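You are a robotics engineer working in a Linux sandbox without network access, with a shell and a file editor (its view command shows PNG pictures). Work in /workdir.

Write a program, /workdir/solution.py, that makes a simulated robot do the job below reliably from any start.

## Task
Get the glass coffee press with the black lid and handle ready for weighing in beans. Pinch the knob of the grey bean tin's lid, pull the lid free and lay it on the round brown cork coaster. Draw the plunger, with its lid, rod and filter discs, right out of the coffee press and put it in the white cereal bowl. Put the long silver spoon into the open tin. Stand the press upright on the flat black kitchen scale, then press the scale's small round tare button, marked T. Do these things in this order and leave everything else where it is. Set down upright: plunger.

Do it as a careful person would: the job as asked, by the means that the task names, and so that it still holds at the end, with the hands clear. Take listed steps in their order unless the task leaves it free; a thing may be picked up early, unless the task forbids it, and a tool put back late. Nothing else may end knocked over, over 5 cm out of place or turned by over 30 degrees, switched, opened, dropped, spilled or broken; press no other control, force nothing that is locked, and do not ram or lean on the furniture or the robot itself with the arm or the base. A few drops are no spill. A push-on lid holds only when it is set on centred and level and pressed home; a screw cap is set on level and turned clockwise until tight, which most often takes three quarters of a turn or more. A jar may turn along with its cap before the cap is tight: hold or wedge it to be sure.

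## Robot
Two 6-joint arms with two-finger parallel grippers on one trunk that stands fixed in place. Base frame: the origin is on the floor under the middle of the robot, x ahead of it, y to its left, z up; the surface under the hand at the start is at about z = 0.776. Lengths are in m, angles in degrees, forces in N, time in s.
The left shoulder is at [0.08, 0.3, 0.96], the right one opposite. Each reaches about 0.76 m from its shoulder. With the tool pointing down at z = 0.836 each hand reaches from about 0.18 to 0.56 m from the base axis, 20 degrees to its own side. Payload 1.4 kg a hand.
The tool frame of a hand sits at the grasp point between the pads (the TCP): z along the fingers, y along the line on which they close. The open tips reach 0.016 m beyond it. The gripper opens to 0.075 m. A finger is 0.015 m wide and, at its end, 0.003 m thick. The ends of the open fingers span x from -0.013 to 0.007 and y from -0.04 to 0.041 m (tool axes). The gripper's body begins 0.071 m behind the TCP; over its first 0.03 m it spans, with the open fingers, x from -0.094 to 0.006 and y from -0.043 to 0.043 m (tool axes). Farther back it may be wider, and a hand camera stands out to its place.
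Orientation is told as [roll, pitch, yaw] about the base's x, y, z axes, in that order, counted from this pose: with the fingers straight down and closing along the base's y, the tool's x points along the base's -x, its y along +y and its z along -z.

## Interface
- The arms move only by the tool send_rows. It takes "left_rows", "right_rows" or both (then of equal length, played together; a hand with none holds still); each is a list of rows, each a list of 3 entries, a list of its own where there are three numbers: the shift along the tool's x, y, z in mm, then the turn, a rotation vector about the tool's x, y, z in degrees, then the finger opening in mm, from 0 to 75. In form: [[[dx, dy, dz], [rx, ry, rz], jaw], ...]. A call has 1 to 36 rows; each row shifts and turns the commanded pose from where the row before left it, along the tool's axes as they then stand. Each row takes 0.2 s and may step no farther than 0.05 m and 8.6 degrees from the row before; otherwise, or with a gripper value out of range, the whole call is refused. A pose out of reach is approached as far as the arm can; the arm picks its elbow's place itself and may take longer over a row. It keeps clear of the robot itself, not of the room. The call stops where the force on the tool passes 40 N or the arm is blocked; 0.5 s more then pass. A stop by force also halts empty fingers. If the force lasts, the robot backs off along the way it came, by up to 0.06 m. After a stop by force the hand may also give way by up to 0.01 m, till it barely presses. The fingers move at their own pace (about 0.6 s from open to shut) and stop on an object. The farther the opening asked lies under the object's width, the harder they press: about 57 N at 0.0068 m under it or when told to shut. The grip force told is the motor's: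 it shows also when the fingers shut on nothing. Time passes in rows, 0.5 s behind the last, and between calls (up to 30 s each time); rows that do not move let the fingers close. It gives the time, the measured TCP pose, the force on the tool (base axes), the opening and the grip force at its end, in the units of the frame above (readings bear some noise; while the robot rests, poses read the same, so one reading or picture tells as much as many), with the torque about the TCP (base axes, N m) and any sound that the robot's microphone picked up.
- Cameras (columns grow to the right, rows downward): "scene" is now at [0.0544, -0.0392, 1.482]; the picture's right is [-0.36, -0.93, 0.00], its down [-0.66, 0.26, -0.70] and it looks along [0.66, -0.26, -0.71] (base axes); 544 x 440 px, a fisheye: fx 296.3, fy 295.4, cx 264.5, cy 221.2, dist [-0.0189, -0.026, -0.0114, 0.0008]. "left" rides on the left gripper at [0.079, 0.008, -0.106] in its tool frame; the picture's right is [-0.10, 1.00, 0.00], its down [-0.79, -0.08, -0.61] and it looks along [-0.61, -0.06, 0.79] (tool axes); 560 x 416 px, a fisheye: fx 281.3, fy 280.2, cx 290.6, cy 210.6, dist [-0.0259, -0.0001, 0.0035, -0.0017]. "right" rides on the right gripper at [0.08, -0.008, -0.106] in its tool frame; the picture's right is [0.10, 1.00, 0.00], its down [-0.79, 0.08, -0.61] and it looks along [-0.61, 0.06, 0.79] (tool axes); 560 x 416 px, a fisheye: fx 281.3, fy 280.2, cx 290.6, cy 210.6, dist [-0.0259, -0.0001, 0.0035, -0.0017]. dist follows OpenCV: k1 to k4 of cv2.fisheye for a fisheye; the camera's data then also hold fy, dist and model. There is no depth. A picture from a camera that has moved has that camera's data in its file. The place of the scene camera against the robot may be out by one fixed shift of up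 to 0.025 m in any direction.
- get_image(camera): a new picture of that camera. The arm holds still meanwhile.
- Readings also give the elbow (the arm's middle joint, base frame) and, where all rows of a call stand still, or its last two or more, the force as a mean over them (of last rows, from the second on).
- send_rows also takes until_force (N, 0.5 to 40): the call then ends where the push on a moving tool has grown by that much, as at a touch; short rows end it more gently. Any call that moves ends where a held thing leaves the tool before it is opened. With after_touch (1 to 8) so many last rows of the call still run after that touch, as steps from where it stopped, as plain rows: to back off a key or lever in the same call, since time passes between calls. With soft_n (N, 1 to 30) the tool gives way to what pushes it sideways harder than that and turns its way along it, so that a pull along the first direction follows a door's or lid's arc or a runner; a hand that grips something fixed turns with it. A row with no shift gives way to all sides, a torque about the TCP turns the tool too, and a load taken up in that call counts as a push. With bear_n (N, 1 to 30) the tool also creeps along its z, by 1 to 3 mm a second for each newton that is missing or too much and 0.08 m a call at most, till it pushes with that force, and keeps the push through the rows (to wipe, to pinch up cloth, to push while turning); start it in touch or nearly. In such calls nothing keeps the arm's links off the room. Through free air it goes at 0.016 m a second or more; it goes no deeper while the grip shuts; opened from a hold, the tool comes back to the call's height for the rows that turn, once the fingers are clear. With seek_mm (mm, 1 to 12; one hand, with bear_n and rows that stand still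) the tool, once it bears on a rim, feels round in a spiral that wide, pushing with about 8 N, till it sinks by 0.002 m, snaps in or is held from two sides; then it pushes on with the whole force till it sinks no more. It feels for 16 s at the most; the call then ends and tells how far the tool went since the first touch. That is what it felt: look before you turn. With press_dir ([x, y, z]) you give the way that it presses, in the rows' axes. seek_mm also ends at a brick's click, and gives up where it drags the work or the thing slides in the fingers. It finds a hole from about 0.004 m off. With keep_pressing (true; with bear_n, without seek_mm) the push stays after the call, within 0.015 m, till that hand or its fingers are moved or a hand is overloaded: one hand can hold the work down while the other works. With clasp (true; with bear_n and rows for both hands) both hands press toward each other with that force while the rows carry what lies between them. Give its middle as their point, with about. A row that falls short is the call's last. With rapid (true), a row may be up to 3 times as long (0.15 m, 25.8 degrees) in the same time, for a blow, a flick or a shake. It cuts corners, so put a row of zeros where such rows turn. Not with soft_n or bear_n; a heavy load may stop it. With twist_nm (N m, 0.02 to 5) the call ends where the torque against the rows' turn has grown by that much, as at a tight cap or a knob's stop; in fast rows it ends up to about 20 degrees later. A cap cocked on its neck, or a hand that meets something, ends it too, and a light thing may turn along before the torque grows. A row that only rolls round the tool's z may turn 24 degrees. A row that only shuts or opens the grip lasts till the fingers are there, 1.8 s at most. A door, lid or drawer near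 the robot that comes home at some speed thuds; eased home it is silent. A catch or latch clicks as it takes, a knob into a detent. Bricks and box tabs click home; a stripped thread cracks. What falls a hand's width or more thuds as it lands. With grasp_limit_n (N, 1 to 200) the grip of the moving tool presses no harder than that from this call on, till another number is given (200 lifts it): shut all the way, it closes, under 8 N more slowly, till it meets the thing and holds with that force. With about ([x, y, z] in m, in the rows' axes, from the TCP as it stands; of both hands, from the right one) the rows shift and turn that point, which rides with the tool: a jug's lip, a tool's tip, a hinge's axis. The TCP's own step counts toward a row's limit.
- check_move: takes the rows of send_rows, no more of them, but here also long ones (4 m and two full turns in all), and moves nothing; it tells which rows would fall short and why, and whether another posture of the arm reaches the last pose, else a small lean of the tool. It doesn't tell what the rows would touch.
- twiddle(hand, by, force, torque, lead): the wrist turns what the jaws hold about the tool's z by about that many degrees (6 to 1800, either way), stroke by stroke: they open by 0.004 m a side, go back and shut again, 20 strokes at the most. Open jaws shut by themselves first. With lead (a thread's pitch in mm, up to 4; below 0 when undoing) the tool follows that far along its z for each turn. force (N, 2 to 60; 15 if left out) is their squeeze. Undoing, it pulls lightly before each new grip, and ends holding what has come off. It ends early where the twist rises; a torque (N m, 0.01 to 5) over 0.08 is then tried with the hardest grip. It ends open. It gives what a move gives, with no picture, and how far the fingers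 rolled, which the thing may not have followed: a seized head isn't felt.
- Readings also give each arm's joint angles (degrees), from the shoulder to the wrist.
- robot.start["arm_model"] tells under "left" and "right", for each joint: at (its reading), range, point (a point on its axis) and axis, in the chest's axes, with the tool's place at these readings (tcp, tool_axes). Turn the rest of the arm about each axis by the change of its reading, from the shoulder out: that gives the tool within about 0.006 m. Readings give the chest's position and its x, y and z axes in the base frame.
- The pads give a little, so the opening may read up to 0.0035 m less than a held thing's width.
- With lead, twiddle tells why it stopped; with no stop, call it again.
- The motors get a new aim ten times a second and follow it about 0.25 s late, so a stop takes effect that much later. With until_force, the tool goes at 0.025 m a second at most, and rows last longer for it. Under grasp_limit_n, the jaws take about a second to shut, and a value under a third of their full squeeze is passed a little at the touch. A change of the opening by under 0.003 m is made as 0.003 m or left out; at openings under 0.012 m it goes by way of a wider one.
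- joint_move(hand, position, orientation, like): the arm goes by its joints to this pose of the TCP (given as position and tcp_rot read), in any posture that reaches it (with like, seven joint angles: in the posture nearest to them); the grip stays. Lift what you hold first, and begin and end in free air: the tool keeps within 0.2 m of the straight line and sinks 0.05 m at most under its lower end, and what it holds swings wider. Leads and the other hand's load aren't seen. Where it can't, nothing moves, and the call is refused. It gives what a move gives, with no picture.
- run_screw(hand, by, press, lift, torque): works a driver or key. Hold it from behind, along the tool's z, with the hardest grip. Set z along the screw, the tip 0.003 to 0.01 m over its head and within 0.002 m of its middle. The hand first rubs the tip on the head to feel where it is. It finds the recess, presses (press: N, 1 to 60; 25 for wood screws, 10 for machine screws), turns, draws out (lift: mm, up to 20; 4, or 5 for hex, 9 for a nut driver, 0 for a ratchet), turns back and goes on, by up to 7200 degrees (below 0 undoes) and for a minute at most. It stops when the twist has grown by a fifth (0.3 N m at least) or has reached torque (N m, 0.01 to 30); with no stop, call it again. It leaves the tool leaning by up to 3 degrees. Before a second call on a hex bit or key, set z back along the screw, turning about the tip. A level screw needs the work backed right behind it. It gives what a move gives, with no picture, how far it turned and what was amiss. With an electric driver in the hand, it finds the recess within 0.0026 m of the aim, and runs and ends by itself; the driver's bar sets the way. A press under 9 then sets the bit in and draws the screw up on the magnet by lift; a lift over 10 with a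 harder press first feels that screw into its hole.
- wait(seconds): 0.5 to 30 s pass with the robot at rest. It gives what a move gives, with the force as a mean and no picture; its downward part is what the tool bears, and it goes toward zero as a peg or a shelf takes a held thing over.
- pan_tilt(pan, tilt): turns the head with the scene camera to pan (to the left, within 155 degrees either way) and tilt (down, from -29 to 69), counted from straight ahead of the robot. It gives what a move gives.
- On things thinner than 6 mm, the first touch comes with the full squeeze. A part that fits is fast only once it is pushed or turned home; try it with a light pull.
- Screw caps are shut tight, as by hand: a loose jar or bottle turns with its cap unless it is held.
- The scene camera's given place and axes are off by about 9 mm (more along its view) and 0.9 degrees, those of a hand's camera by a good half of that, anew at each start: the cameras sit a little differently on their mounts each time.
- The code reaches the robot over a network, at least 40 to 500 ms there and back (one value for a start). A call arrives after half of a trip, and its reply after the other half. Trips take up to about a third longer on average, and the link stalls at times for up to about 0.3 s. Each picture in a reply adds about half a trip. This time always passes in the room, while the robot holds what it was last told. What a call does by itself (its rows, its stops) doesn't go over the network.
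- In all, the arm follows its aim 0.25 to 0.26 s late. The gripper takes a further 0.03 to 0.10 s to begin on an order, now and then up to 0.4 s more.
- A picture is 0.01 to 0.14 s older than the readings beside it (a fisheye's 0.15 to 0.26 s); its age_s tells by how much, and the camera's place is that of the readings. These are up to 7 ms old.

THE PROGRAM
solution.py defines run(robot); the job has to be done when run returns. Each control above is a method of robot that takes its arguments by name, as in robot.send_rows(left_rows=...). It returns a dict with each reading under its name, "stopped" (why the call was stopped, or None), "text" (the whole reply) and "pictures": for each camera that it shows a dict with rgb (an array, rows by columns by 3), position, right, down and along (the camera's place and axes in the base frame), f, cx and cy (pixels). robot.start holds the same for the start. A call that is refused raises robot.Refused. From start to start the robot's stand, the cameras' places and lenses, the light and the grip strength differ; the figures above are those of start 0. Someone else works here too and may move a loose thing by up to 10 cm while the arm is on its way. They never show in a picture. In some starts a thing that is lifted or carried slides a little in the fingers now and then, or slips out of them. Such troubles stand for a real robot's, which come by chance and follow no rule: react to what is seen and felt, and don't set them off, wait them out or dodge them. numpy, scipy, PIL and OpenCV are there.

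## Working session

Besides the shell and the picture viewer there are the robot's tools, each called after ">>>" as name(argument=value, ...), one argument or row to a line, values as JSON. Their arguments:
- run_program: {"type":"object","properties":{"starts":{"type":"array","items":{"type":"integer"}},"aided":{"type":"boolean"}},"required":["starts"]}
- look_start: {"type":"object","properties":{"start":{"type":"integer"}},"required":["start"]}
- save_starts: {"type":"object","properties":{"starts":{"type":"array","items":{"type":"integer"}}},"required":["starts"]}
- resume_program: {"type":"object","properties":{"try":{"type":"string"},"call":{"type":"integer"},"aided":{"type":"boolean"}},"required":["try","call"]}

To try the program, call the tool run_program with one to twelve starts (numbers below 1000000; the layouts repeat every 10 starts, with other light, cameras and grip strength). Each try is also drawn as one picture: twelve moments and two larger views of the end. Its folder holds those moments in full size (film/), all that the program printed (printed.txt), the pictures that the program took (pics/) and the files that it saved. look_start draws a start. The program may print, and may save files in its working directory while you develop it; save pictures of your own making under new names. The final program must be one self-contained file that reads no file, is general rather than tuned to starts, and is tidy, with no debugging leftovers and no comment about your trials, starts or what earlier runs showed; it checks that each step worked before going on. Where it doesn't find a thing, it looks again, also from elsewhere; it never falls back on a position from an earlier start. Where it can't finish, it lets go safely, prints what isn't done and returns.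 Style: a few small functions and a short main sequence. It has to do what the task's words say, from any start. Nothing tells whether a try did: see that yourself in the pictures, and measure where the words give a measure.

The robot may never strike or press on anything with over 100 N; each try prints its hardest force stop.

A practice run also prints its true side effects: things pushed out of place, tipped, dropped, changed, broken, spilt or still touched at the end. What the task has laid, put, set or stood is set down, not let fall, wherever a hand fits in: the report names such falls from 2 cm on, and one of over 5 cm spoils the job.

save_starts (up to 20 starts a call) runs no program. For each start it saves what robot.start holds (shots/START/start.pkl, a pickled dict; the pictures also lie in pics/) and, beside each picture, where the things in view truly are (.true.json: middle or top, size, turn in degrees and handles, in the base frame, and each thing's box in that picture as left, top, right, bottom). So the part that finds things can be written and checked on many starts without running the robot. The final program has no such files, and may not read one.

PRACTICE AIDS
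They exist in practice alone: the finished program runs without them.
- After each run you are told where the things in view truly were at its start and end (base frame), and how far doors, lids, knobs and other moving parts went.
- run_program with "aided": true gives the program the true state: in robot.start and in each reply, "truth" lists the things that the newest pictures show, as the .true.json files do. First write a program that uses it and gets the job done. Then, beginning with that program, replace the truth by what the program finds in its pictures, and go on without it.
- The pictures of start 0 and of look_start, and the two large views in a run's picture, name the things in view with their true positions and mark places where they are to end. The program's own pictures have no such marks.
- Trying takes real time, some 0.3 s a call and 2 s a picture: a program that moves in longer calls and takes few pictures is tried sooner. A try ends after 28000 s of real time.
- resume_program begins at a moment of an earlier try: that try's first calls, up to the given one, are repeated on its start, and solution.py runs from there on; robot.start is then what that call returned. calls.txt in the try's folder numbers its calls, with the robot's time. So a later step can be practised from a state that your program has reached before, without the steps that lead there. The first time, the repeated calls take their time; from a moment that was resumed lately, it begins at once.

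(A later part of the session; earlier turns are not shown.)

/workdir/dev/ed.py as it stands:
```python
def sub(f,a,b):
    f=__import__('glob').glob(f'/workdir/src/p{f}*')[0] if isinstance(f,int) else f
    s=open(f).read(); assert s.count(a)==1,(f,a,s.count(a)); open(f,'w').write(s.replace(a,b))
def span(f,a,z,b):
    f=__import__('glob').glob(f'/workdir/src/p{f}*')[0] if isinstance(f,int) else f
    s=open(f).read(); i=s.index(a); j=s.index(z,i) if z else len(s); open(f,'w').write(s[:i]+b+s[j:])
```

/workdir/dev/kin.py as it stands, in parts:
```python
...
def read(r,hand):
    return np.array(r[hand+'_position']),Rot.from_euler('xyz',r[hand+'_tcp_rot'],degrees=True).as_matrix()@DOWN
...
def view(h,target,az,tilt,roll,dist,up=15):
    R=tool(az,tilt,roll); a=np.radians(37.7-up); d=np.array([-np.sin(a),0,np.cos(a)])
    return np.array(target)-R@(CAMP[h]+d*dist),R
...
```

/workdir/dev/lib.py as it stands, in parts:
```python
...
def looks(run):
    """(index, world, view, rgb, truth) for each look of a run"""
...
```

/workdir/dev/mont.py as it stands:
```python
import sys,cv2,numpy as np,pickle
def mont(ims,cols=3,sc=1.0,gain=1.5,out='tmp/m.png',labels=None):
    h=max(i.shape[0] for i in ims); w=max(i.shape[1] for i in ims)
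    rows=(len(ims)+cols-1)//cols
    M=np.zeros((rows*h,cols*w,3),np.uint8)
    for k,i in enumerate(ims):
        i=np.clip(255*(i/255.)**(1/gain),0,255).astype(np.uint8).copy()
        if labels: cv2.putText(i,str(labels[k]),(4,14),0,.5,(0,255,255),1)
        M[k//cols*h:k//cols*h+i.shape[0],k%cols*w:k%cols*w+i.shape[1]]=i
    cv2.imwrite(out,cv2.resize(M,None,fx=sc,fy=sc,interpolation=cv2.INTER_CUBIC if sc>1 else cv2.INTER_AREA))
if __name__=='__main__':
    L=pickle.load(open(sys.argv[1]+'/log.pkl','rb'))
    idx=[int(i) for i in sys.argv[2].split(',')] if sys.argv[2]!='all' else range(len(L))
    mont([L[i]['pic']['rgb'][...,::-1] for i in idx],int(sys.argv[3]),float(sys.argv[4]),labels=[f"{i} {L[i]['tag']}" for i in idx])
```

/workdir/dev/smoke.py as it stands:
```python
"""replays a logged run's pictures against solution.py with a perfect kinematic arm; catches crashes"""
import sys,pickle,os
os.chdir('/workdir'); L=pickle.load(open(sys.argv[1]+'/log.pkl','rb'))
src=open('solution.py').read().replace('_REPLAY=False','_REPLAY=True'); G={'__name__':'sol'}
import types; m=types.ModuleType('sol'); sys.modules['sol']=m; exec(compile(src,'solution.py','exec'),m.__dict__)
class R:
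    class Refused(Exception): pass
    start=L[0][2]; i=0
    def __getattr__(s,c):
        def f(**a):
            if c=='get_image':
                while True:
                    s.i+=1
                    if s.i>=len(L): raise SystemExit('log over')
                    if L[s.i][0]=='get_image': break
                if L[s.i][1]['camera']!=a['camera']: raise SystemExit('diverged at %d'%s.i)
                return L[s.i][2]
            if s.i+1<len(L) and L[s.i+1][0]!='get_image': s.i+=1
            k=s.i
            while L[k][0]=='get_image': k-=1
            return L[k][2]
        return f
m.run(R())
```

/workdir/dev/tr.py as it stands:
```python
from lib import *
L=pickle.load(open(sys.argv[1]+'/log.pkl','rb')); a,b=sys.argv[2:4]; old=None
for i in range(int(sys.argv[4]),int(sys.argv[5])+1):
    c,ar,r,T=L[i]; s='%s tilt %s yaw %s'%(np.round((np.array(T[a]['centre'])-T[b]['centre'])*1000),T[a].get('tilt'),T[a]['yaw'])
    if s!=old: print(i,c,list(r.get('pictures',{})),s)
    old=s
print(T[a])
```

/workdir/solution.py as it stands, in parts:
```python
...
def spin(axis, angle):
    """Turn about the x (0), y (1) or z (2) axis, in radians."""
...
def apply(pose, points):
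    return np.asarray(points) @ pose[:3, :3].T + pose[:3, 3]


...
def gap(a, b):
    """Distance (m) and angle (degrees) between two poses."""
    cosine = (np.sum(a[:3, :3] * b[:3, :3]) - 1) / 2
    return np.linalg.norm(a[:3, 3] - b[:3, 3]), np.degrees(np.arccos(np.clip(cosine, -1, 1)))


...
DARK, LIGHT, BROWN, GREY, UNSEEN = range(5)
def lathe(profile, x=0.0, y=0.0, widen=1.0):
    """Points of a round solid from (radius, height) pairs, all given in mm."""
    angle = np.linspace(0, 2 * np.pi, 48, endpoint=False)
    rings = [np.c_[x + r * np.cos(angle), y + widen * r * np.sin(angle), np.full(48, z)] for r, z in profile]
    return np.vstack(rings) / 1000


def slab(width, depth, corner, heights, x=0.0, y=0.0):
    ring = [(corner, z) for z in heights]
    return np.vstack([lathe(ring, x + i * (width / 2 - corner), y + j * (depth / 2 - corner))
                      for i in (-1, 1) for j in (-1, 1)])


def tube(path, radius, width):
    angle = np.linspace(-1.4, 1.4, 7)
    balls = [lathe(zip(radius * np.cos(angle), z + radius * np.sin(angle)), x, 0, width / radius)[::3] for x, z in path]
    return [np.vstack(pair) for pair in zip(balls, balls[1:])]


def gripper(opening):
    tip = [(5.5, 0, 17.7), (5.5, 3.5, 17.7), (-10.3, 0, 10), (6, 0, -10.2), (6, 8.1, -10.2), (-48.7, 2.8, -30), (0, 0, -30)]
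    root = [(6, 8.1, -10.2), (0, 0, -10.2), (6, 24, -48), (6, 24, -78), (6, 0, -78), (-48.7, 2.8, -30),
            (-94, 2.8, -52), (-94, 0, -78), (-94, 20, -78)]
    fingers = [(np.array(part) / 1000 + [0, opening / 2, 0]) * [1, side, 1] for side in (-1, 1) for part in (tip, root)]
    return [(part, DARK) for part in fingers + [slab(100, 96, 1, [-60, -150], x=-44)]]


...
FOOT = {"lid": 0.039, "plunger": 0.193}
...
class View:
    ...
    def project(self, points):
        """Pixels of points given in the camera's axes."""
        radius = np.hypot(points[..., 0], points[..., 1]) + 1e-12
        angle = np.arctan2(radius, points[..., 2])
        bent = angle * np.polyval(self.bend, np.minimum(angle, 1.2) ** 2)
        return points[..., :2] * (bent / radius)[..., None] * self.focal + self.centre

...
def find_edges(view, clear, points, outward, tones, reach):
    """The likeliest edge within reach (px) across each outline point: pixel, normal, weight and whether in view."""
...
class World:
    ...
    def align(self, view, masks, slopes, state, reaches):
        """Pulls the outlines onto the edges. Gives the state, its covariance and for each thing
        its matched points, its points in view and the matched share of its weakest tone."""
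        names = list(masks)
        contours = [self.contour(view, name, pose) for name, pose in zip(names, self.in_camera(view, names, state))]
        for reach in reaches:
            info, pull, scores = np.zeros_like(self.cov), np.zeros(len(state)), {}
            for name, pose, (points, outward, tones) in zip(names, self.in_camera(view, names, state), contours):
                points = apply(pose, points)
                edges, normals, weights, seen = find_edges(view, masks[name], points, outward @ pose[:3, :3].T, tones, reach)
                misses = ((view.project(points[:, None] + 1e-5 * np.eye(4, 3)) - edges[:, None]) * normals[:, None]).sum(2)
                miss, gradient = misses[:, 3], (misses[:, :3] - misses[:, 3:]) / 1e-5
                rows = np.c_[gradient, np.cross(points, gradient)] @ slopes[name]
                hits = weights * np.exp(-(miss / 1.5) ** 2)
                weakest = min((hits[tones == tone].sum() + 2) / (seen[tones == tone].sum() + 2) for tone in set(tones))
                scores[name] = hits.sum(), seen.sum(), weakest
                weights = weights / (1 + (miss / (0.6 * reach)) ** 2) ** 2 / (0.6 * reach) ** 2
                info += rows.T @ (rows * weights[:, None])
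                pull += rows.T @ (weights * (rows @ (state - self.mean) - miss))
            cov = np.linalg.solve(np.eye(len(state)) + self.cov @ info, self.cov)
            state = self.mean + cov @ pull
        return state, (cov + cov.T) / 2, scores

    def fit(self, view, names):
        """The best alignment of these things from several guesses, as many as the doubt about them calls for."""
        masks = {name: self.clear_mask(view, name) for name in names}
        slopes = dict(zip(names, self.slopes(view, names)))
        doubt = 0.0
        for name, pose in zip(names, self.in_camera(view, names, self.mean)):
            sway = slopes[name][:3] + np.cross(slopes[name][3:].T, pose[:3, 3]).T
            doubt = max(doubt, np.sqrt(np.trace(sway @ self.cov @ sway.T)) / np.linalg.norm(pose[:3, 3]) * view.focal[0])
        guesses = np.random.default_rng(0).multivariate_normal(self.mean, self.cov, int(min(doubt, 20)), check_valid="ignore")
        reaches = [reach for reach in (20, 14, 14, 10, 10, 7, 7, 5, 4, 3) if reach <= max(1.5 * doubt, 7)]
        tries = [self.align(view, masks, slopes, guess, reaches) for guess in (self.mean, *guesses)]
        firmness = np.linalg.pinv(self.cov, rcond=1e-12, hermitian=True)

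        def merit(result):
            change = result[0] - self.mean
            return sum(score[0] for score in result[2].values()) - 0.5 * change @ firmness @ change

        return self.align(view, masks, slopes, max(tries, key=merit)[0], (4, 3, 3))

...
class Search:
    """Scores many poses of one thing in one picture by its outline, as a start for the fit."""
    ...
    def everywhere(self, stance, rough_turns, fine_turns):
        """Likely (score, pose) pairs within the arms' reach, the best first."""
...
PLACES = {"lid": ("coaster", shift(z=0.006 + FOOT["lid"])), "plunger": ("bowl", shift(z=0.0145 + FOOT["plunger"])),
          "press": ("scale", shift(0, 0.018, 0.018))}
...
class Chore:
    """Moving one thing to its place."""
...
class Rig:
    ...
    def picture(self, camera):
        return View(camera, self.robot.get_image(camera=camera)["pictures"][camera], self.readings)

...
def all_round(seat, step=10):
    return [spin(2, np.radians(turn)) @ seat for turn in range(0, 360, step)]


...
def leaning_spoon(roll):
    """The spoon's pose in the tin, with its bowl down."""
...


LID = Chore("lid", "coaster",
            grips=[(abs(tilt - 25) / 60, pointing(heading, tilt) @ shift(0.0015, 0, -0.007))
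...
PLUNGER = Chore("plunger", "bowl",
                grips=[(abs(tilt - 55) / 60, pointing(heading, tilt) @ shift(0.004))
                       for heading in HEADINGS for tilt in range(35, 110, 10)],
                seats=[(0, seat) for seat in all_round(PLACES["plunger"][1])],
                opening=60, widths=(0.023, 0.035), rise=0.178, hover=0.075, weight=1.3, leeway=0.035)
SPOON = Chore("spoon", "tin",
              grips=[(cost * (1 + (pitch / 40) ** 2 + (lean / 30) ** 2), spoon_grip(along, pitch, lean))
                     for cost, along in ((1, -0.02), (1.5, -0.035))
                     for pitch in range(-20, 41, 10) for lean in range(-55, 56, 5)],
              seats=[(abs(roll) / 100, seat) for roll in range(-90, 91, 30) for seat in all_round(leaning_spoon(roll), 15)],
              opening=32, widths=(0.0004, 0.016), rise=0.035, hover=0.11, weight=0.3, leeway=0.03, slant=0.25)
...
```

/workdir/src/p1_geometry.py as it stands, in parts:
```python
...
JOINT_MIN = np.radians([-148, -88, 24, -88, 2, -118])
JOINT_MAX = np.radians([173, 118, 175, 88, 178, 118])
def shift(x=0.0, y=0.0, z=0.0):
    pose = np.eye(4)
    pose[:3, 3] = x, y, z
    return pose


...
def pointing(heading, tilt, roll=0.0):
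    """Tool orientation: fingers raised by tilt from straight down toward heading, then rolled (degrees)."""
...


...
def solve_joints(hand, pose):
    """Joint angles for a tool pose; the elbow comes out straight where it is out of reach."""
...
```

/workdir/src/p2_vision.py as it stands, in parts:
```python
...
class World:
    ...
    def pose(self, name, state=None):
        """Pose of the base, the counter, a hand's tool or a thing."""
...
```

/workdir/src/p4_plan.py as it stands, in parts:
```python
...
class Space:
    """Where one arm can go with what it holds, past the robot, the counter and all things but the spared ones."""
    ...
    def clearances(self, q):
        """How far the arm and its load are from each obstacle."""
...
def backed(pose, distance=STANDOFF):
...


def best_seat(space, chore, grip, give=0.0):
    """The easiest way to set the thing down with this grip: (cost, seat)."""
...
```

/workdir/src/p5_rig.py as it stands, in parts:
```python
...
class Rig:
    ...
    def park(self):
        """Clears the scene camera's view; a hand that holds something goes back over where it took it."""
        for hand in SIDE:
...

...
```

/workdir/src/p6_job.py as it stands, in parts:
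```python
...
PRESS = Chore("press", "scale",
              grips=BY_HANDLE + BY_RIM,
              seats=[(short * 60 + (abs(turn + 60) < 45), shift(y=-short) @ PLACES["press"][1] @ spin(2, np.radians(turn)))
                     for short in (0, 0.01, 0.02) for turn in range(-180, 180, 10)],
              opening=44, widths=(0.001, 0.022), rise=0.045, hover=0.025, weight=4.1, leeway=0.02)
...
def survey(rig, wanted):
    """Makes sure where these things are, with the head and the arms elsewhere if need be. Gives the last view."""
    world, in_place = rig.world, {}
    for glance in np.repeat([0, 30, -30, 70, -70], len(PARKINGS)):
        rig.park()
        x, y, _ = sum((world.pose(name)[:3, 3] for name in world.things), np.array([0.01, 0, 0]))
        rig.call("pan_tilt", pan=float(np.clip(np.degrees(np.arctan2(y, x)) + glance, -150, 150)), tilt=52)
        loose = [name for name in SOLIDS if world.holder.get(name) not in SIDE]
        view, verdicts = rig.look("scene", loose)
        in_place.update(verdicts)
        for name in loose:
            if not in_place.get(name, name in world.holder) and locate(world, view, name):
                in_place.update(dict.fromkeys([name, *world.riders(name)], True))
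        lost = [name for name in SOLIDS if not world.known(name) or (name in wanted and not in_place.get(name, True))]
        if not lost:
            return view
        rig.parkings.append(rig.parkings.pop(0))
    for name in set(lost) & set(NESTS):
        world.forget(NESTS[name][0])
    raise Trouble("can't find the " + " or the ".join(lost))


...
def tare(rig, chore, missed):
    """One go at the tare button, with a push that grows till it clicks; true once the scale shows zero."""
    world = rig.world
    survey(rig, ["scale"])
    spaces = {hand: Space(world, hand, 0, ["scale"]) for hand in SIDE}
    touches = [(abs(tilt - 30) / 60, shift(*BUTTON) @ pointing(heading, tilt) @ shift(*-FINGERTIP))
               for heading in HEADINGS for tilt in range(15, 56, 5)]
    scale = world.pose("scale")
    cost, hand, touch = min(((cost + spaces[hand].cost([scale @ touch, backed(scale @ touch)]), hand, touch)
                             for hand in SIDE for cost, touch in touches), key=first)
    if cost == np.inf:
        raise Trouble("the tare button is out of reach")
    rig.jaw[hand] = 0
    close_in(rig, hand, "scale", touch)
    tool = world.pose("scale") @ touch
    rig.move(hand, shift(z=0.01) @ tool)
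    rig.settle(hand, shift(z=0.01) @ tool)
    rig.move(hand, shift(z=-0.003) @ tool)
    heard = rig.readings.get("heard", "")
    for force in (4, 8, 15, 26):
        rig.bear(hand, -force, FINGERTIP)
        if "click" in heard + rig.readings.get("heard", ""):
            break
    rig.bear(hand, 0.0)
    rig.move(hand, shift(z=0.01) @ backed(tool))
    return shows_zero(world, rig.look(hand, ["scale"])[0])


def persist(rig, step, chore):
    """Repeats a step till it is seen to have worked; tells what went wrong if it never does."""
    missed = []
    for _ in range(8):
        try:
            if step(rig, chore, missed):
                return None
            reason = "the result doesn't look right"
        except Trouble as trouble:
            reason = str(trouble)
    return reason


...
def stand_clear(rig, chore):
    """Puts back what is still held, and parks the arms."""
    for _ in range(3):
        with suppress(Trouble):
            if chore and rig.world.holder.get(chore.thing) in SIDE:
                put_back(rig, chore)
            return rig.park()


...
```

```bash
cd /workdir && grep -h -A1 "'click'" runs/0[34]*_start*/out.txt | grep -v click | grep -v "^--" | awk '{print $2,$6}' | sort | uniq -c; grep -B5 -A3 "'click'" runs/040_start229/out.txt | cut -c1-140; grep -B5 -A2 "force on the tool passed" runs/040_start95/out.txt | grep -v TROUBLE | cut -c1-140; export OMP_NUM_THREADS=1; python3 dev/tr.py runs/040_start230 "cereal bowl" "kitchen scale" 5 300 | cut -c1-150;  python3 dev/tr.py runs/040_start230 "bean tin" "kitchen scale" 5 300 | cut -c1-150; python3 dev/tr.py runs/040_start230 plunger "coffee press" 75 150 | cut -c1-150; grep -E "GRIP|DONE|TROUBLE|reach " runs/040_start230/out.txt | cut -c1-100 | tail -42
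```

```text
     22 bear -4
     16 move err
    . reach 293 r 502.3 err [-1 -2  0] 0.2 lag [ 0.  -0.9  0.9  0.5 -0.2  0.1] Fz 0.8 w 0.0 q [22 40 84 25 92  1]
  look 72 right press:0.68/66(1,2,1 y0) scale:0.64/100(1,2,-1 y0) tin:0.87/44(-1,2,-1) 
    . move 295 r 505.0 err [0 0 1] 0.5 lag [-0.3 -1.1  1.2 -0.2 -0.5 -0.4] Fz 0.9 w 0.0 q [22 47 78 23 92  2]
    . settle 295 r 505.0 err [0 0 1] 0.5 lag [-0.3 -1.1  1.2 -0.2 -0.5 -0.4] Fz 0.9 w 0.0 q [22 47 78 23 92  2]
    . move 296 r 506.6 err [5 2 7] 1.3 lag [-0.2 -1.   0.1  0.2 -0.3 -0.1] Fz 2.4 w 0.0 q [22 48 78 21 93  2]
    !! 297 {'heard': 'click'}
    . bear 297 r 507.8 -4 lag [-0.2 -2.2 -0.9 -2.1 -0.3 -0.2] Fz 5.2 w 0.0 q [22 48 78 21 93  2]
    . bear 298 r 508.9 0.0 lag [-0.3 -0.8 -0.2  0.3 -0.4 -0.2] Fz 2.3 w 0.0 q [22 48 78 21 93  2]
    . move 299 r 511.8 err [-2 -1 -3] 0.8 lag [-0.2  0.9 -0.4 -0.1 -0.3 -0. ] Fz -1.3 w 0.0 q [22 40 82 27 93  2]
  look 50 left left:0.65/114 
  spoon True 0.67 (3,5,-2 y-4)
    . move 212 l 400.3 err [ 3  0 13] 1.1 lag [-0.3 -1.5  0.1 -0.4 -0.4 -0.6] Fz 3.9 w 0.032 q [23 75 43  8 90 90]
    . bear 213 l 401.6 -2.5 lag [-0.2 -2.5 -1.  -2.9 -0.6  0.3] Fz 5.0 w 0.0316 q [23 75 43  8 90 90]
    . steer [  0.   0. -12.] [0.6998, -0.017, 0.82] [-11.0, 5.3, 8.3]
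    !! 215 {'stopped': 'stopped in row 1 (left hand): the force on the tool passed its limit at 40 N (the readings are from after the stop);
    . set_jaw 217 l 406.9 12.5 lag [ 0.  -0.5  0.5 -3.  -0.1  0.3] Fz -2.2 w 0.0122 q [23 75 43  5 90 90]
    . set_jaw 218 l 408.4 16 lag [-0.  -0.6  0.3 -2.7 -0.1  0.3] Fz -1.7 w 0.0163 q [23 75 43  6 90 90]
--
  look 61 left left:0.29/116w0.30 
  spoon True 0.65 (-1,4,-4 y-3 t0/14)
    . move 253 l 494.2 err [ 3  0 13] 1.2 lag [ 0.  -1.6  0.5 -0.7  0.1  0.5] Fz 3.4 w 0.0323 q [24 75 48 -3 95 85]
    . bear 254 l 495.7 -2.5 lag [ 0.1 -2.5 -0.9 -3.2 -0.2  0.8] Fz 4.8 w 0.032 q [24 75 47 -3 95 85]
    . steer [  0.   0. -13.] [0.7068, -0.0258, 0.8196] [-11.8, 6.7, 8.9]
    !! 256 {'stopped': 'stopped in row 1 (left hand): the force on the tool passed its limit at 40 N (the readings are from after the stop);
    . set_jaw 258 l 501.6 12.5 lag [-0.  -0.9  0.4 -2.6  0.1  0.3] Fz -2.4 w 0.0129 q [24 75 48 -7 94 85]
    . set_jaw 259 l 503.1 16 lag [-0.  -0.8  0.3 -2.6 -0.   0.3] Fz -2.1 w 0.016 q [24 75 47 -6 94 85]
5 send_rows [] [-207. -236.   25.] tilt 0 yaw -94.0
136 send_rows [] [-207. -237.   25.] tilt 0 yaw -94.0
147 send_rows [] [-205. -239.   27.] tilt 3 yaw -93.0
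148 send_rows [] [-204. -240.   29.] tilt 6 yaw -93.0
149 send_rows [] [-206. -238.   25.] tilt 0 yaw -93.0
{'name': 'cereal bowl', 'centre': [0.571, -0.578, 0.815], 'size': [0.15, 0.148, 0.068], 'yaw': -93.0, 'tilt': 0, 'foot_top_z': [0.781, 0.849]}
5 send_rows [] [-209.  165.   36.] tilt 0 yaw -94.0
19 send_rows [] [-209.  164.   36.] tilt 0 yaw -94.0
20 send_rows [] [-208.  163.   36.] tilt 0 yaw -94.0
21 send_rows [] [-208.  161.   37.] tilt 0 yaw -94.0
22 send_rows [] [-209.  160.   36.] tilt 0 yaw -94.0
32 send_rows [] [-208.  159.   36.] tilt 0 yaw -94.0
33 send_rows [] [-207.  160.   36.] tilt 0 yaw -95.0
34 send_rows [] [-206.  160.   36.] tilt 0 yaw -96.0
{'name': 'bean tin', 'centre': [0.571, -0.18, 0.826], 'size': [0.091, 0.091, 0.09], 'yaw': -96.0, 'tilt': 0, 'foot_top_z': [0.781, 0.871]}
75 pan_tilt [] [ 2. 27. 37.] tilt 0 yaw -94.0
84 send_rows [] [ 1. 25. 37.] tilt 0 yaw -94.0
86 send_rows [] [ 3. 25. 38.] tilt 0 yaw -94.0
87 send_rows [] [ 2. 25. 37.] tilt 0 yaw -96.0
107 send_rows [] [ 2. 26. 37.] tilt 0 yaw -96.0
108 send_rows [] [ 2. 26. 37.] tilt 0 yaw -97.0
128 send_rows [] [ 3. 25. 38.] tilt 0 yaw -97.0
129 send_rows [] [  3.  26. 211.] tilt 0 yaw -97.0
132 send_rows [] [  8.  27. 208.] tilt 1 yaw -97.0
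135 send_rows [] [  6.  27. 209.] tilt 1 yaw -96.0
136 send_rows [] [  3.  27. 129.] tilt 23 yaw -96.0
137 send_rows [] [ -3.  31. 211.] tilt 7 yaw -97.0
139 send_rows [] [ -5.  28. 213.] tilt 6 yaw -97.0
142 send_rows [] [  12. -159.   98.] tilt 6 yaw -122.0
145 send_rows [] [   4. -153.  100.] tilt 0 yaw -121.0
146 send_rows [] [   5. -154.   38.] tilt 1 yaw -121.0
147 send_rows [] [   6. -154.   34.] tilt 0 yaw -121.0
148 send_rows [] [   7. -155.   33.] tilt 1 yaw -121.0
149 send_rows [] [   3. -151.   30.] tilt 1 yaw -121.0
{'name': 'plunger', 'centre': [0.572, -0.578, 0.898], 'size': [0.098, 0.098, 0.202], 'yaw': -121.0, 'tilt': 1, 'foot_top_z': [0.796, 1.0], 'handles': 
GRIP plunger right z [ 0.23  0.88 -0.42] turn 0.0 cpu 20
    . reach 79 r 140.9 err [0 1 2] 0.3 lag [-0.1  0.5 -0.6  0.6 -0.2 -0.1] Fz 2.1 w 0.0599 q [ -4 -1
    . reach 81 r 143.3 err [-1  1 -2] 0.3 lag [ 0.2 -0.8  1.1  0.1  0.1  0.4] Fz -1.1 w 0.0599 q [ -
TROUBLE stopped in row 8 (right hand): the held thing left the tool; the commanded pose is now the m
TROUBLE the plunger slipped
GRIP plunger right z [ 0.    0.91 -0.42] turn 0.0 cpu 21
    . reach 100 r 177.1 err [ 0 -2  2] 0.4 lag [-0.2  0.5 -0.5  0.2  0.1  0.3] Fz 1.4 w 0.0597 q [-1
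    . reach 102 r 179.6 err [-1  0 -2] 0.7 lag [-0.3 -0.4  0.3  1.2 -0.5 -0.6] Fz -0.6 w 0.0597 q [-
TROUBLE stopped in row 7 (right hand): the held thing left the tool; the commanded pose is now the m
TROUBLE the plunger slipped
GRIP plunger right z [ 0.    0.91 -0.42] turn 0.0 cpu 22
    . reach 121 r 214.1 err [1 1 2] 0.5 lag [ 0.   0.6 -0.8  0.7  0.5  0. ] Fz 1.4 w 0.0602 q [-17 -
    . reach 123 r 216.7 err [-1  0 -2] 0.3 lag [-0.2 -0.5  0.8  0.5 -0.3 -0.4] Fz -1.9 w 0.0602 q [-
TROUBLE forced
    . reach 132 r 236.5 err [ 2  1 -6] 0.7 lag [ 0.4  1.4  0.   2.   0.5 -0.3] Fz 3.1 w 0.03 q [-12 
DONE setpressfailed
    . reach 142 r 263.2 err [-2 -2 -2] 0.6 lag [ 0.  -0.2  0.5  1.7 -0.1 -0.1] Fz -1.1 w 0.03 q [-28
DONE setbowl
DONE plunger
GRIP spoon left z [ 0.17  0.56 -0.81] turn 0.0 cpu 40
    . reach 179 l 342.1 err [ 0 -2  2] 0.3 lag [ 0.  -0.7  0.4  0.6 -0.1 -0.4] Fz -0.5 w 0.0324 q [ 
    . reach 181 l 344.8 err [2 1 4] 0.8 lag [-0.3 -1.1  0.9 -0.1 -0.3 -0.1] Fz 0.0 w 0.0324 q [ 27  
TROUBLE forced
DONE setcounterfailed
    . reach 198 l 375.5 err [0 0 0] 0.5 lag [-0.1 -0.6 -0.5  1.6  0.2  0.2] Fz 2.0 w 0.0016 q [ 39  
DONE settin
DONE spoon
GRIP press right z [ 0.17  0.62 -0.77] turn -0.8 cpu 52
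    . reach 230 r 440.3 err [ 0 -1 -2] 0.6 lag [-0.  -0.3  0.2  0.9  0.6  0.4] Fz -2.3 w 0.0443 q [-
    . reach 232 r 442.7 err [1 0 0] 0.4 lag [-0.2 -0.3 -0.3  0.8 -0.3  0. ] Fz 0.6 w 0.0443 q [ -8  
TROUBLE forced
    . reach 241 r 461.3 err [-3  2 -1] 1.0 lag [-0.3  0.9  1.1  1.4 -2.7  0.5] Fz -6.8 w 0.0043 q [ 
DONE setcounter
GRIP press right z [ 0.    0.96 -0.28] turn 0.0 cpu 55
    . reach 260 r 491.7 err [-2  0 -4] 0.2 lag [-0.4 -0.1  0.  -0.2  0.1  0.4] Fz 2.6 w 0.0443 q [-2
    . reach 262 r 494.3 err [ 1  1 -2] 0.1 lag [-0.1 -0.2  0.4  0.3 -0.3 -0.3] Fz 1.6 w 0.0443 q [-2
    . reach 271 r 513.9 err [0 0 5] 0.2 lag [ 0.2  1.2  1.3  5.3  0.9 -1.9] Fz -3.4 w 0.0135 q [-9 7
DONE setscale
DONE press
    . reach 292 r 546.8 err [0 1 1] 0.6 lag [-0.2 -1.1  1.3 -0.3  0.2  0.4] Fz 1.5 w 0.0 q [-10  32 
    . reach 294 r 549.1 err [-1  0  1] 0.3 lag [-0.2 -0.8  0.4  0.2 -0.2 -0.3] Fz 0.4 w 0.0 q [-8 51
DONE tare
```

```bash
cd /workdir && export OMP_NUM_THREADS=1; grep -B7 "!! 87\|!! 108" runs/040_start230/out.txt | cut -c1-130; cat > dev/t49.py <<'E'
from lib import *
LL=list(looks('runs/040_start230'))
w=[x[1] for x in LL if x[1].holder.get('spoon')=='tin' and x[2].camera=='scene'][1]
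ch=PRESS; h='right'; here=Space(w,h,1,['press']); th=w.pose('press')
def why(sp,P):
    q=solve_joints(h,shift(*-sp.drift)@P)-sp.offsets; room=np.minimum(q-JOINT_MIN,JOINT_MAX-q); c=sp.clearances(q)
    return 'j%d:%.0f c%s:%.0f'%(room.argmin(),np.degrees(room.min()),np.round(sp.cylinders[c.argmin()][2:],2),c.min()*1000)
for t,z in ((72,.083),(74,.088),(74,.092),(77,.092),(80,.098)):
    g=shift(.097,0,z)@pointing(90,t)@shift(z=.002)
    print(t,z,[why(here,P) for P in (th@g,backed(th@g),shift(z=ch.rise)@th@g)],best_seat(here,ch,g)[0])
E
python3 dev/t49.py
```

```text
    . reach 81 r 143.3 err [-1  1 -2] 0.3 lag [ 0.2 -0.8  1.1  0.1  0.1  0.4] Fz -1.1 w 0.0599 q [ -6   3 117  -3 101   5]
  look 17 right right:0.89/106 plunger:0.74/95(12,6,-3) press:0.57/69(12,6,-3 y0) scale:0.87/44(15,9,-3 y0) bowl:0.80/33(17,1,-3) 
    . move 83 r 146.4 err [-1 -1 -2] 0.3 lag [-0.1 -0.5  0.6  0.5 -0.1  0.2] Fz 0.3 w 0.0599 q [ -8  13 111  -6  99   4]
    . settle 83 r 146.4 err [-1 -1 -2] 0.3 lag [-0.1 -0.5  0.6  0.5 -0.1  0.2] Fz 0.3 w 0.0599 q [ -8  13 111  -6  99   4]
    . set_jaw 84 r 149.9 0 lag [-0.1 -0.4  0.3  0.3 -0.2  0.1] Fz 0.5 w 0.0302 q [ -8  13 110  -6  99   4]
    . set_jaw 85 r 151.5 0 lag [-0.1 -0.3  0.3  0.3 -0.3  0.1] Fz -0.2 w 0.0294 q [ -8  13 110  -6  99   4]
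    . bear 86 r 152.6 1.3 lag [-0.   0.1  0.7  1.3 -0.2  0.1] Fz -1.2 w 0.0294 q [ -8  13 110  -6  99   4]
    !! 87 {'stopped': 'stopped in row 8 (right hand): the held thing left the tool; the commanded pose is now the measured one'}
--
    . reach 102 r 179.6 err [-1  0 -2] 0.7 lag [-0.3 -0.4  0.3  1.2 -0.5 -0.6] Fz -0.6 w 0.0597 q [-14   3 117  -3  80  -6]
  look 20 right right:0.91/107 press:0.61/68(13,6,-3 y0) scale:0.65/31(15,9,-3 y0) tin:0.91/28(8,9,-3) plunger:0.83/94(13,8,-3) 
    . move 104 r 182.7 err [-1  0 -1] 0.3 lag [-0.2 -0.6  0.5  0.8 -0.3 -0.5] Fz -0.2 w 0.0597 q [-13  12 112  -7  81  -5]
    . settle 104 r 182.7 err [-1  0 -1] 0.3 lag [-0.2 -0.6  0.5  0.8 -0.3 -0.5] Fz -0.2 w 0.0597 q [-13  12 112  -7  81  -5]
    . set_jaw 105 r 186.3 0 lag [-0.  -0.5  0.2  0.5  0.2 -0.1] Fz 0.5 w 0.03 q [-13  12 111  -7  82  -5]
    . set_jaw 106 r 187.9 0 lag [-0.  -0.5  0.2  0.5  0.2 -0.1] Fz -0.2 w 0.0297 q [-13  12 111  -7  82  -5]
    . bear 107 r 189.1 1.3 lag [-0.2 -0.1  0.6  1.9  0.  -0.1] Fz -1.1 w 0.0297 q [-13  12 111  -7  82  -5]
    !! 108 {'stopped': 'stopped in row 7 (right hand): the held thing left the tool; the commanded pose is now the measured one'}
72 0.083 ['j4:42 c[0.05 0.94 0.96]:-17', 'j4:38 c[0.05 0.94 0.96]:7', 'j4:42 c[0.05 0.94 0.96]:-10'] 1.011097677951402
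74 0.088 ['j4:41 c[0.05 0.94 0.96]:-15', 'j4:37 c[0.05 0.94 0.96]:9', 'j4:41 c[0.05 0.94 0.96]:-10'] 0.8228409613228607
74 0.092 ['j4:41 c[0.05 0.94 0.96]:-15', 'j4:37 c[0.05 0.94 0.96]:10', 'j4:41 c[0.05 0.94 0.96]:-10'] 0.8714640859813624
77 0.092 ['j4:40 c[0.05 0.94 0.96]:-13', 'j4:36 c[0.05 0.94 0.96]:13', 'j4:40 c[0.05 0.94 0.96]:-8'] 0.583510519242956
80 0.098 ['j4:39 c[0.05 0.94 0.96]:-11', 'j4:35 c[9.   0.   0.78]:14', 'j4:39 c[0.05 0.94 0.96]:-7'] 0.5315814113580546
```

```bash
cd /workdir && awk '/DONE setpressfailed/{c++} c>=1' runs/040_start230/out.txt | grep -E "look|locate|released|DONE|steer" | sed -E 's/ (lid|scale|tin|coaster|left:|right:)[^ ]*( [yt]-?[0-9\/]+\))?//g' | grep -E "plunger|DONE|steer" | cut -c1-170 | head -40; cat dev/t24.py
```

```text
DONE setpressfailed
  look 27 scene press:0.35/196w0.36(-5,12,-3 y-21) bowl:0.82/70(16,3,-3) plunger:0.73/57(0,10,0 t1/6) MISSING
  look 28 right plunger:0.59/114(11,6,1 t6/6) 
  look 29 scene press:0.84/147(14,7,-3 y0) bowl:0.63/64(16,3,-3) plunger:0.97/29(11,6,1 t6/6) 
  look 30 right bowl:0.94/29(15,4,-3) plunger:0.63/115(11,6,-2) 
    . steer [ 15.  -7. -15.] [0.5762, -0.5768, 0.9755] [1.8, -1.1, 6.0]
  look 31 right bowl:0.94/26(15,4,-3) plunger:0.68/114(10,6,-2) 
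  released press(14,7,-3 y0) bowl(15,4,-3) plunger(14,5,-4 t0/2)
  look 32 right bowl:0.97/31(15,4,-2) plunger:0.76/127(14,6,-3 t1/2) 
DONE setbowl
  look 33 scene press:0.82/147(14,7,-3 y0) bowl:0.85/56(14,4,-3) plunger:0.76/99(14,6,-3 t1/2) 
DONE plunger
  look 34 scene press:0.82/147(13,7,-3 y0) bowl:0.85/57(14,4,-3) plunger:0.78/99(15,5,-3 t1/2) 
  look 35 right press:0.71/161(13,7,-3 y1) bowl:0.78/45(14,5,-2) plunger:0.84/63(16,6,-3 t1/2) 
    . steer [12. -1.  0.] [0.6436, -0.0211, 0.8068] [-9.1, 4.3, 4.8]
    . steer [ 9. -0.  0.] [0.6491, -0.0223, 0.8065] [-14.8, 5.8, 5.5]
    . steer [ 0.  0. -9.] [0.6511, -0.023, 0.8065] [-5.9, 1.6, 7.3]
DONE setcounterfailed
  look 42 scene press:0.82/146(11,5,-3 y1) bowl:0.86/58(12,4,-2) plunger:0.80/99(14,4,-3 t1/2) 
  look 44 scene press:0.82/146(11,5,-3 y1) bowl:0.88/58(12,4,-2) plunger:0.81/99(14,4,-3 t1/2) 
  released press(11,5,-3 y1) bowl(12,4,-2) plunger(14,4,-3 t1/2) spoon(29,-4,10 y-21 t59/51)
DONE settin
  look 46 scene press:0.82/148(12,4,-2 y1) bowl:0.91/56(13,2,-2) plunger:0.80/99(14,3,-3 t1/2) 
  look 47 right press:0.75/156(12,4,-2 y1) bowl:0.80/44(12,3,-2) plunger:0.80/63(14,3,-3 t1/2) 
DONE spoon
  look 51 scene press:0.81/147(12,4,-2 y1) bowl:0.91/56(12,3,-2) plunger:0.80/99(14,3,-3 t1/2) 
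  look 52 right press:0.77/150(12,3,-2 y0) bowl:0.65/52(13,3,-2) plunger:0.66/125(14,3,-3 t1/2) 
  look 53 right press:0.66/154(13,3,-2 y0) bowl:0.48/38(12,3,-2) plunger:0.81/83(14,3,-3 t1/2) 
  look 54 right press:0.36/165w0.37(-4,1,-3 y-13 t2/2) bowl:0.45/24(12,3,-2) plunger:0.84/55(14,3,-3 t1/2) 
  look 55 right press:0.56/145(6,7,1 y-8) plunger:0.58/85(14,3,-3 t1/2) 
  released press(6,7,-2 y-9) bowl(12,3,-2) plunger(14,3,-3 t1/2) spoon(31,-5,11 y-20 t59/51)
  look 57 right press:0.60/163(12,5,-2 y1) bowl:0.70/27(12,3,-2) plunger:0.80/128(13,3,-3 t1/2) 
DONE setcounter
  look 58 scene press:0.86/202(12,5,-2 y1) bowl:0.87/49(12,3,-2) plunger:0.80/99(13,3,-3 t1/2) 
  look 59 right press:0.74/213(10,3,-2 y0) bowl:0.51/84(12,3,-2) plunger:0.90/75(13,3,-3 t1/2) 
  look 60 right press:0.62/217(10,3,-2 y0) bowl:0.50/83(11,3,-2) plunger:0.90/56(13,3,-3 t1/2) 
  look 61 right press:0.51/141(10,2,-3 y1 t2/1) bowl:0.66/71(12,3,-2) plunger:0.77/67(13,3,-3 t2/2) 
  look 63 scene press:0.81/90(9,5,1 y0) plunger:0.81/65(13,3,-3 t2/2) 
  released press(8,7,-2 y0) bowl(11,3,-2) plunger(13,3,-3 t2/2) spoon(30,-5,12 y-20 t59/51)
DONE setscale
from lib import *
ims=[]
for spec in sys.argv[1:]:
    run,idx=spec.split(':'); idx=[int(i) for i in idx.split(',')]
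    for n,w,v,rgb,T in looks('runs/'+run):
        if n in idx:
            im=overlay(w,v,rgb)
            if v.camera=='scene':
                u,t=v.project(w.in_camera(v,['tin'],w.mean)[0][:3,3]).astype(int); im=cv2.resize(cv2.getRectSubPix(rgb[...,::-1].copy(),(140,104),(float(u),float(t-20))),(560,416),interpolation=cv2.INTER_CUBIC)
            cv2.putText(im,'%s %d'%(run,n),(2,14),0,.5,(0,255,255)); ims.append(cv2.resize(im,None,fx=.8,fy=.8,interpolation=cv2.INTER_AREA))
while len(ims)%3: ims.append(0*ims[0])
cv2.imwrite('tmp/m.png',np.vstack([np.hstack(ims[i:i+3]) for i in range(0,len(ims),3)]))
```

```bash
cd /workdir/dev && python3 - <<'E'
from ed import *
sub(6,"for force in (4, 8, 15, 26):","for force in (7, 14, 26):")
sub(6,"            return rig.park()\n","            rig.park()\n")
sub(6,"        except Trouble as trouble:\n","        except (Trouble, ValueError, cv2.error) as trouble:\n")
E
cd /workdir; cat src/p*.py > tmp/final.py; python3 -m pyflakes tmp/final.py; python3 -m pycodestyle --max-line-length=120 tmp/final.py | head; awk 'length>120{print FILENAME": "FNR": "$0}' src/p*.py; python3 - <<'E'
import ast,re,collections
s=open('/workdir/tmp/final.py').read(); t=ast.parse(s)
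names=[n.name for n in ast.walk(t) if isinstance(n,(ast.FunctionDef,ast.ClassDef))]+[n.id for n in ast.walk(t) if isinstance(n,ast.Name) and isinstance(n.ctx,ast.Store)]+[a.name for n in ast.walk(t) if isinstance(n,(ast.Import,ast.ImportFrom)) for a in n.names]
print({n for n in names if len(re.findall(r'\b%s\b'%n,s))<2})
print(sorted(((n.end_lineno-n.lineno+1,n.name) for n in ast.walk(t) if isinstance(n,ast.FunctionDef)),reverse=True)[:10])
E
```

```text
src/p1_geometry.py: 152:     tip = [(5.5, 0, 17.7), (5.5, 3.5, 17.7), (-10.3, 0, 10), (6, 0, -10.2), (6, 8.1, -10.2), (-48.7, 2.8, -30), (0, 0, -30)]
src/p1_geometry.py: 166:                 (lathe([(48.6, -42.3), (48.6, -31), (42, -27), (3, -25)]), DARK), (lathe([(43.5, -58), (43.5, -42)]), DARK),
src/p2_vision.py: 27:         self.mount[:3, :3] = Rotation.from_matrix(np.c_[picture["right"], picture["down"], picture["along"]]).as_matrix()
src/p2_vision.py: 123:              (tool, [(-0.02, 0, -0.1), (-0.068, 0, -0.1)], 0.044), (tool, [(0.088, 0, -0.122), (0.05, 0, -0.125)], 0.02)]
src/p2_vision.py: 278:                 edges, normals, weights, seen = find_edges(view, masks[name], points, outward @ pose[:3, :3].T, tones, reach)
src/p2_vision.py: 279:                 misses = ((view.project(points[:, None] + 1e-5 * np.eye(4, 3)) - edges[:, None]) * normals[:, None]).sum(2)
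src/p2_vision.py: 299:             doubt = max(doubt, np.sqrt(np.trace(sway @ self.cov @ sway.T)) / np.linalg.norm(pose[:3, 3]) * view.focal[0])
src/p2_vision.py: 300:         guesses = np.random.default_rng(0).multivariate_normal(self.mean, self.cov, int(min(doubt, 20)), check_valid="ignore")
src/p2_vision.py: 315:             good = [name for name, (hits, seen, weakest) in scores.items() if hits > max(12, 0.45 * seen) and weakest > 0.3]
src/p3_search.py: 131:         found = Search(world, view, name).everywhere(shift(z=world.counter + FOOT.get(name, 0)), rough_turns, fine_turns)
src/p3_search.py: 133:         near = [pair for pair in found if min((gap(pair[1], world.pose(mark))[0] for mark in marks), default=0) < radius]
src/p3_search.py: 164:     return max(((score - 0.4 * max(gap(pose, world.pose("tin"))[0] - 0.3, 0), pose) for score, pose in found), key=first)
src/p4_plan.py: 130:     """A hand and a grip, and the angle by which the thing has to be turned on the spot before it can go to its place."""
src/p6_job.py: 47:               seats=[(abs(roll) / 100, seat) for roll in range(-90, 91, 30) for seat in all_round(leaning_spoon(roll), 15)],
src/p6_job.py: 55:               seats=[(short * 60 + (abs(turn + 60) < 45), shift(y=-short) @ PLACES["press"][1] @ spin(2, np.radians(turn)))
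src/p6_job.py: 234:     """Lowers the held thing onto its place and lets go; false if the place is out of reach or the way down is blocked."""
src/p6_job.py: 345: STEPS = [("laying the tin's lid on the coaster", transfer, LID), ("standing the plunger in the bowl", transfer, PLUNGER),
{'numpy', 'run'}
[(30, 'set_down'), (30, 'outline'), (26, 'tare'), (26, 'pick_up'), (22, 'route'), (22, 'align'), (21, 'clear_mask'), (20, 'survey'), (20, 'find_spoon'), (18, 'fit')]
python3.13: No module named pyflakes
python3.13: No module named pycodestyle
```

```bash
cd /workdir/dev && python3 - <<'E'
from ed import *
sub(1,'''def gripper(opening):
    tip = [(5.5, 0, 17.7), (5.5, 3.5, 17.7), (-10.3, 0, 10), (6, 0, -10.2), (6, 8.1, -10.2), (-48.7, 2.8, -30), (0, 0, -30)]
''','''def gripper(opening):
    """The fingers' tips and roots and the gripper's body, in the tool's frame."""
    tip = [(5.5, 0, 17.7), (5.5, 3.5, 17.7), (-10.3, 0, 10), (6, 0, -10.2), (6, 8.1, -10.2),
           (-48.7, 2.8, -30), (0, 0, -30)]
''')
sub(1,'''(3, -25)]), DARK), (lathe([(43.5, -58)''','''(3, -25)]), DARK),
                (lathe([(43.5, -58)''')
sub(1,'''def slab(width, depth, corner, heights, x=0.0, y=0.0):
''','''def slab(width, depth, corner, heights, x=0.0, y=0.0):
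    """Points of a box with rounded corners, given in mm."""
''')
sub(1,'''def tube(path, radius, width):
''','''def tube(path, radius, width):
    """Convex pieces of an oval bar along a path of (x, z) pairs, given in mm."""
''')
sub(2,'''        self.mount[:3, :3] = Rotation.from_matrix(np.c_[picture["right"], picture["down"], picture["along"]]).as_matrix()
''','''        axes = np.c_[picture["right"], picture["down"], picture["along"]]
        self.mount[:3, :3] = Rotation.from_matrix(axes).as_matrix()
''')
sub(2,'''(-0.068, 0, -0.1)], 0.044), (tool,''','''(-0.068, 0, -0.1)], 0.044),
             (tool,''')
sub(2,'''                points = apply(pose, points)
                edges, normals, weights, seen = find_edges(view, masks[name], points, outward @ pose[:3, :3].T, tones, reach)
                misses = ((view.project(points[:, None] + 1e-5 * np.eye(4, 3)) - edges[:, None]) * normals[:, None]).sum(2)
''','''                points, outward = apply(pose, points), outward @ pose[:3, :3].T
                edges, normals, weights, seen = find_edges(view, masks[name], points, outward, tones, reach)
                pixels = view.project(points[:, None] + 1e-5 * np.eye(4, 3))
                misses = ((pixels - edges[:, None]) * normals[:, None]).sum(2)
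''')
sub(2,'''            doubt = max(doubt, np.sqrt(np.trace(sway @ self.cov @ sway.T)) / np.linalg.norm(pose[:3, 3]) * view.focal[0])
        guesses = np.random.default_rng(0).multivariate_normal(self.mean, self.cov, int(min(doubt, 20)), check_valid="ignore")
''','''            angle = np.sqrt(np.trace(sway @ self.cov @ sway.T)) / np.linalg.norm(pose[:3, 3])
            doubt = max(doubt, angle * view.focal[0])
        dice = np.random.default_rng(0)
        states = dice.multivariate_normal(self.mean, self.cov, int(min(doubt, 20)), check_valid="ignore")
''')
sub(2,'''tries = [self.align(view, masks, slopes, guess, reaches) for guess in (self.mean, *guesses)]''','''results = [self.align(view, masks, slopes, state, reaches) for state in (self.mean, *states)]''')
sub(2,"max(tries, key=merit)","max(results, key=merit)")
sub(2,'''            good = [name for name, (hits, seen, weakest) in scores.items() if hits > max(12, 0.45 * seen) and weakest > 0.3]
''','''            good = [name for name, (hits, seen, weakest) in scores.items()
                    if hits > max(12, 0.45 * seen) and weakest > 0.3]
''')
sub(3,'''        found = Search(world, view, name).everywhere(shift(z=world.counter + FOOT.get(name, 0)), rough_turns, fine_turns)
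''','''        stance = shift(z=world.counter + FOOT.get(name, 0))
        found = Search(world, view, name).everywhere(stance, rough_turns, fine_turns)
''')
sub(3,'''        near = [pair for pair in found if min((gap(pair[1], world.pose(mark))[0] for mark in marks), default=0) < radius]
''','''        near = [(score, pose) for score, pose in found
                if min((gap(pose, world.pose(mark))[0] for mark in marks), default=0) < radius]
''')
sub(3,'''    return max(((score - 0.4 * max(gap(pose, world.pose("tin"))[0] - 0.3, 0), pose) for score, pose in found), key=first)
''','''    tin = world.pose("tin")
    return max(((score - 0.4 * max(gap(pose, tin)[0] - 0.3, 0), pose) for score, pose in found), key=first)
''')
sub(4,'''"""A hand and a grip, and the angle by which the thing has to be turned on the spot before it can go to its place."""''','''"""A hand, a grip and the turn on the spot that the thing needs before it can go to its place."""''')
sub(6,'''              seats=[(abs(roll) / 100, seat) for roll in range(-90, 91, 30) for seat in all_round(leaning_spoon(roll), 15)],
''','''              seats=[(abs(roll) / 100, seat)
                     for roll in range(-90, 91, 30) for seat in all_round(leaning_spoon(roll), 15)],
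''')
sub(6,'''              seats=[(short * 60 + (abs(turn + 60) < 45), shift(y=-short) @ PLACES["press"][1] @ spin(2, np.radians(turn)))
                     for short in (0, 0.01, 0.02) for turn in range(-180, 180, 10)],
''','''              seats=[press_seat(short, turn) for short in (0, 0.01, 0.02) for turn in range(-180, 180, 10)],
''')
sub(6,'''LID = Chore(''','''def press_seat(short, turn):
    """A (cost, pose) of the press on the scale: best in the pan's middle, with its handle away from the button."""
    return short * 60 + (abs(turn + 60) < 45), shift(y=-short) @ PLACES["press"][1] @ spin(2, np.radians(turn))


LID = Chore(''')
sub(6,'''lets go; false if the place is out of reach or the way down is blocked."""''','''lets go; false if that is out of reach or the way is blocked."""''')
span(6,'STEPS = [','\n\ndef run','''STEPS = [
    ("laying the tin's lid on the coaster", transfer, LID),
    ("standing the plunger in the bowl", transfer, PLUNGER),
    ("putting the spoon in the tin", transfer, SPOON),
    ("standing the press on the scale", transfer, PRESS),
    ("taring the scale", tare, None),
]
''')
E
cd /workdir; cat src/p*.py > tmp/final.py; awk 'length>120' tmp/final.py; grep -n -B3 "^# -----" tmp/final.py | cut -c1-60 | head -60; cat src/p*.py dev/debug.py > solution.py; OMP_NUM_THREADS=1 timeout 500 python3 dev/smoke.py runs/035_start227 2>&1 | tail -3
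```

```text
22-    """A step did not go as planned."""
23-
24-
25:# -------------------------------------------------------
--
124-                     np.pi / 2 + side * yaw, -side * np.
125-
126-
127:# ------------------------------------------------------
--
187-    """Points on the middle line of the spoon's handle, 
188-    return np.c_[along, 0 * along, np.interp(along, [-0.
189-
190:# ------------------------------------------------------
--
296-    return pixels + normals * offset[:, None], normals, 
297-
298-
299:# ------------------------------------------------------
--
531-
532-
533-
534:# ------------------------------------------------------
--
722-    return ink[abs(ticks) > 0.02].mean() < 0.4 * ink[abs
723-
724-
725:# ------------------------------------------------------
--
861-    raise Trouble(f"no arm reaches both the {name} and t
862-
863-
864:# ------------------------------------------------------
--
1005-        return view, {name: name in seen for name in wa
1006-
1007-
1008:# -----------------------------------------------------
--
1067-              opening=44, widths=(0.001, 0.022), rise=0
1068-
1069-
1070:# -----------------------------------------------------
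--
1137-            and min(gap(seat, goal)[0] for _, goal in c
1138-
1139-
1140:# -----------------------------------------------------
--
1279-    set_down(rig, replace(chore, place=place, seats=sea
1280-
1281-
1282:# -----------------------------------------------------
TROUBLE the fingers missed the spoon
END cpu 31
diverged at 103
```

```bash
cd /workdir && wc -l src/p*.py && tail -c 200 src/p1*.py | cat -A | tail -5 && head -5 src/p2*.py | cat -A && tail -5 src/p2*.py | cat -A && head -4 src/p3*.py | cat -A
```

```text
  188 src/p1_geometry.py
  343 src/p2_vision.py
  191 src/p3_search.py
  139 src/p4_plan.py
  144 src/p5_rig.py
  367 src/p6_job.py
 1372 total
ef spoon_handle(along):$
    """Points on the middle line of the spoon's handle, which rises toward the bowl."""$
    return np.c_[along, 0 * along, np.interp(along, [-0.075, 0.018], [0.0015, 0.0165])]$
$
# ---------------------------------------------------------------- pictures and outlines$
$
def sample(image, pixels):$
    return cv2.remap(image, pixels.astype(np.float32), None, cv2.INTER_LINEAR, borderMode=cv2.BORDER_REPLICATE)$
    def age(self, hand):$
        """The arm's small errors change with its posture."""$
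        self.fade(hand + " slack", np.exp(-np.linalg.norm(self.joints[hand] - self.last_seen[hand]) - 0.03), self.SLACK)$
        self.last_seen[hand] = self.joints[hand]$
$
$
$
# ---------------------------------------------------------------- searching the counter$
$
```

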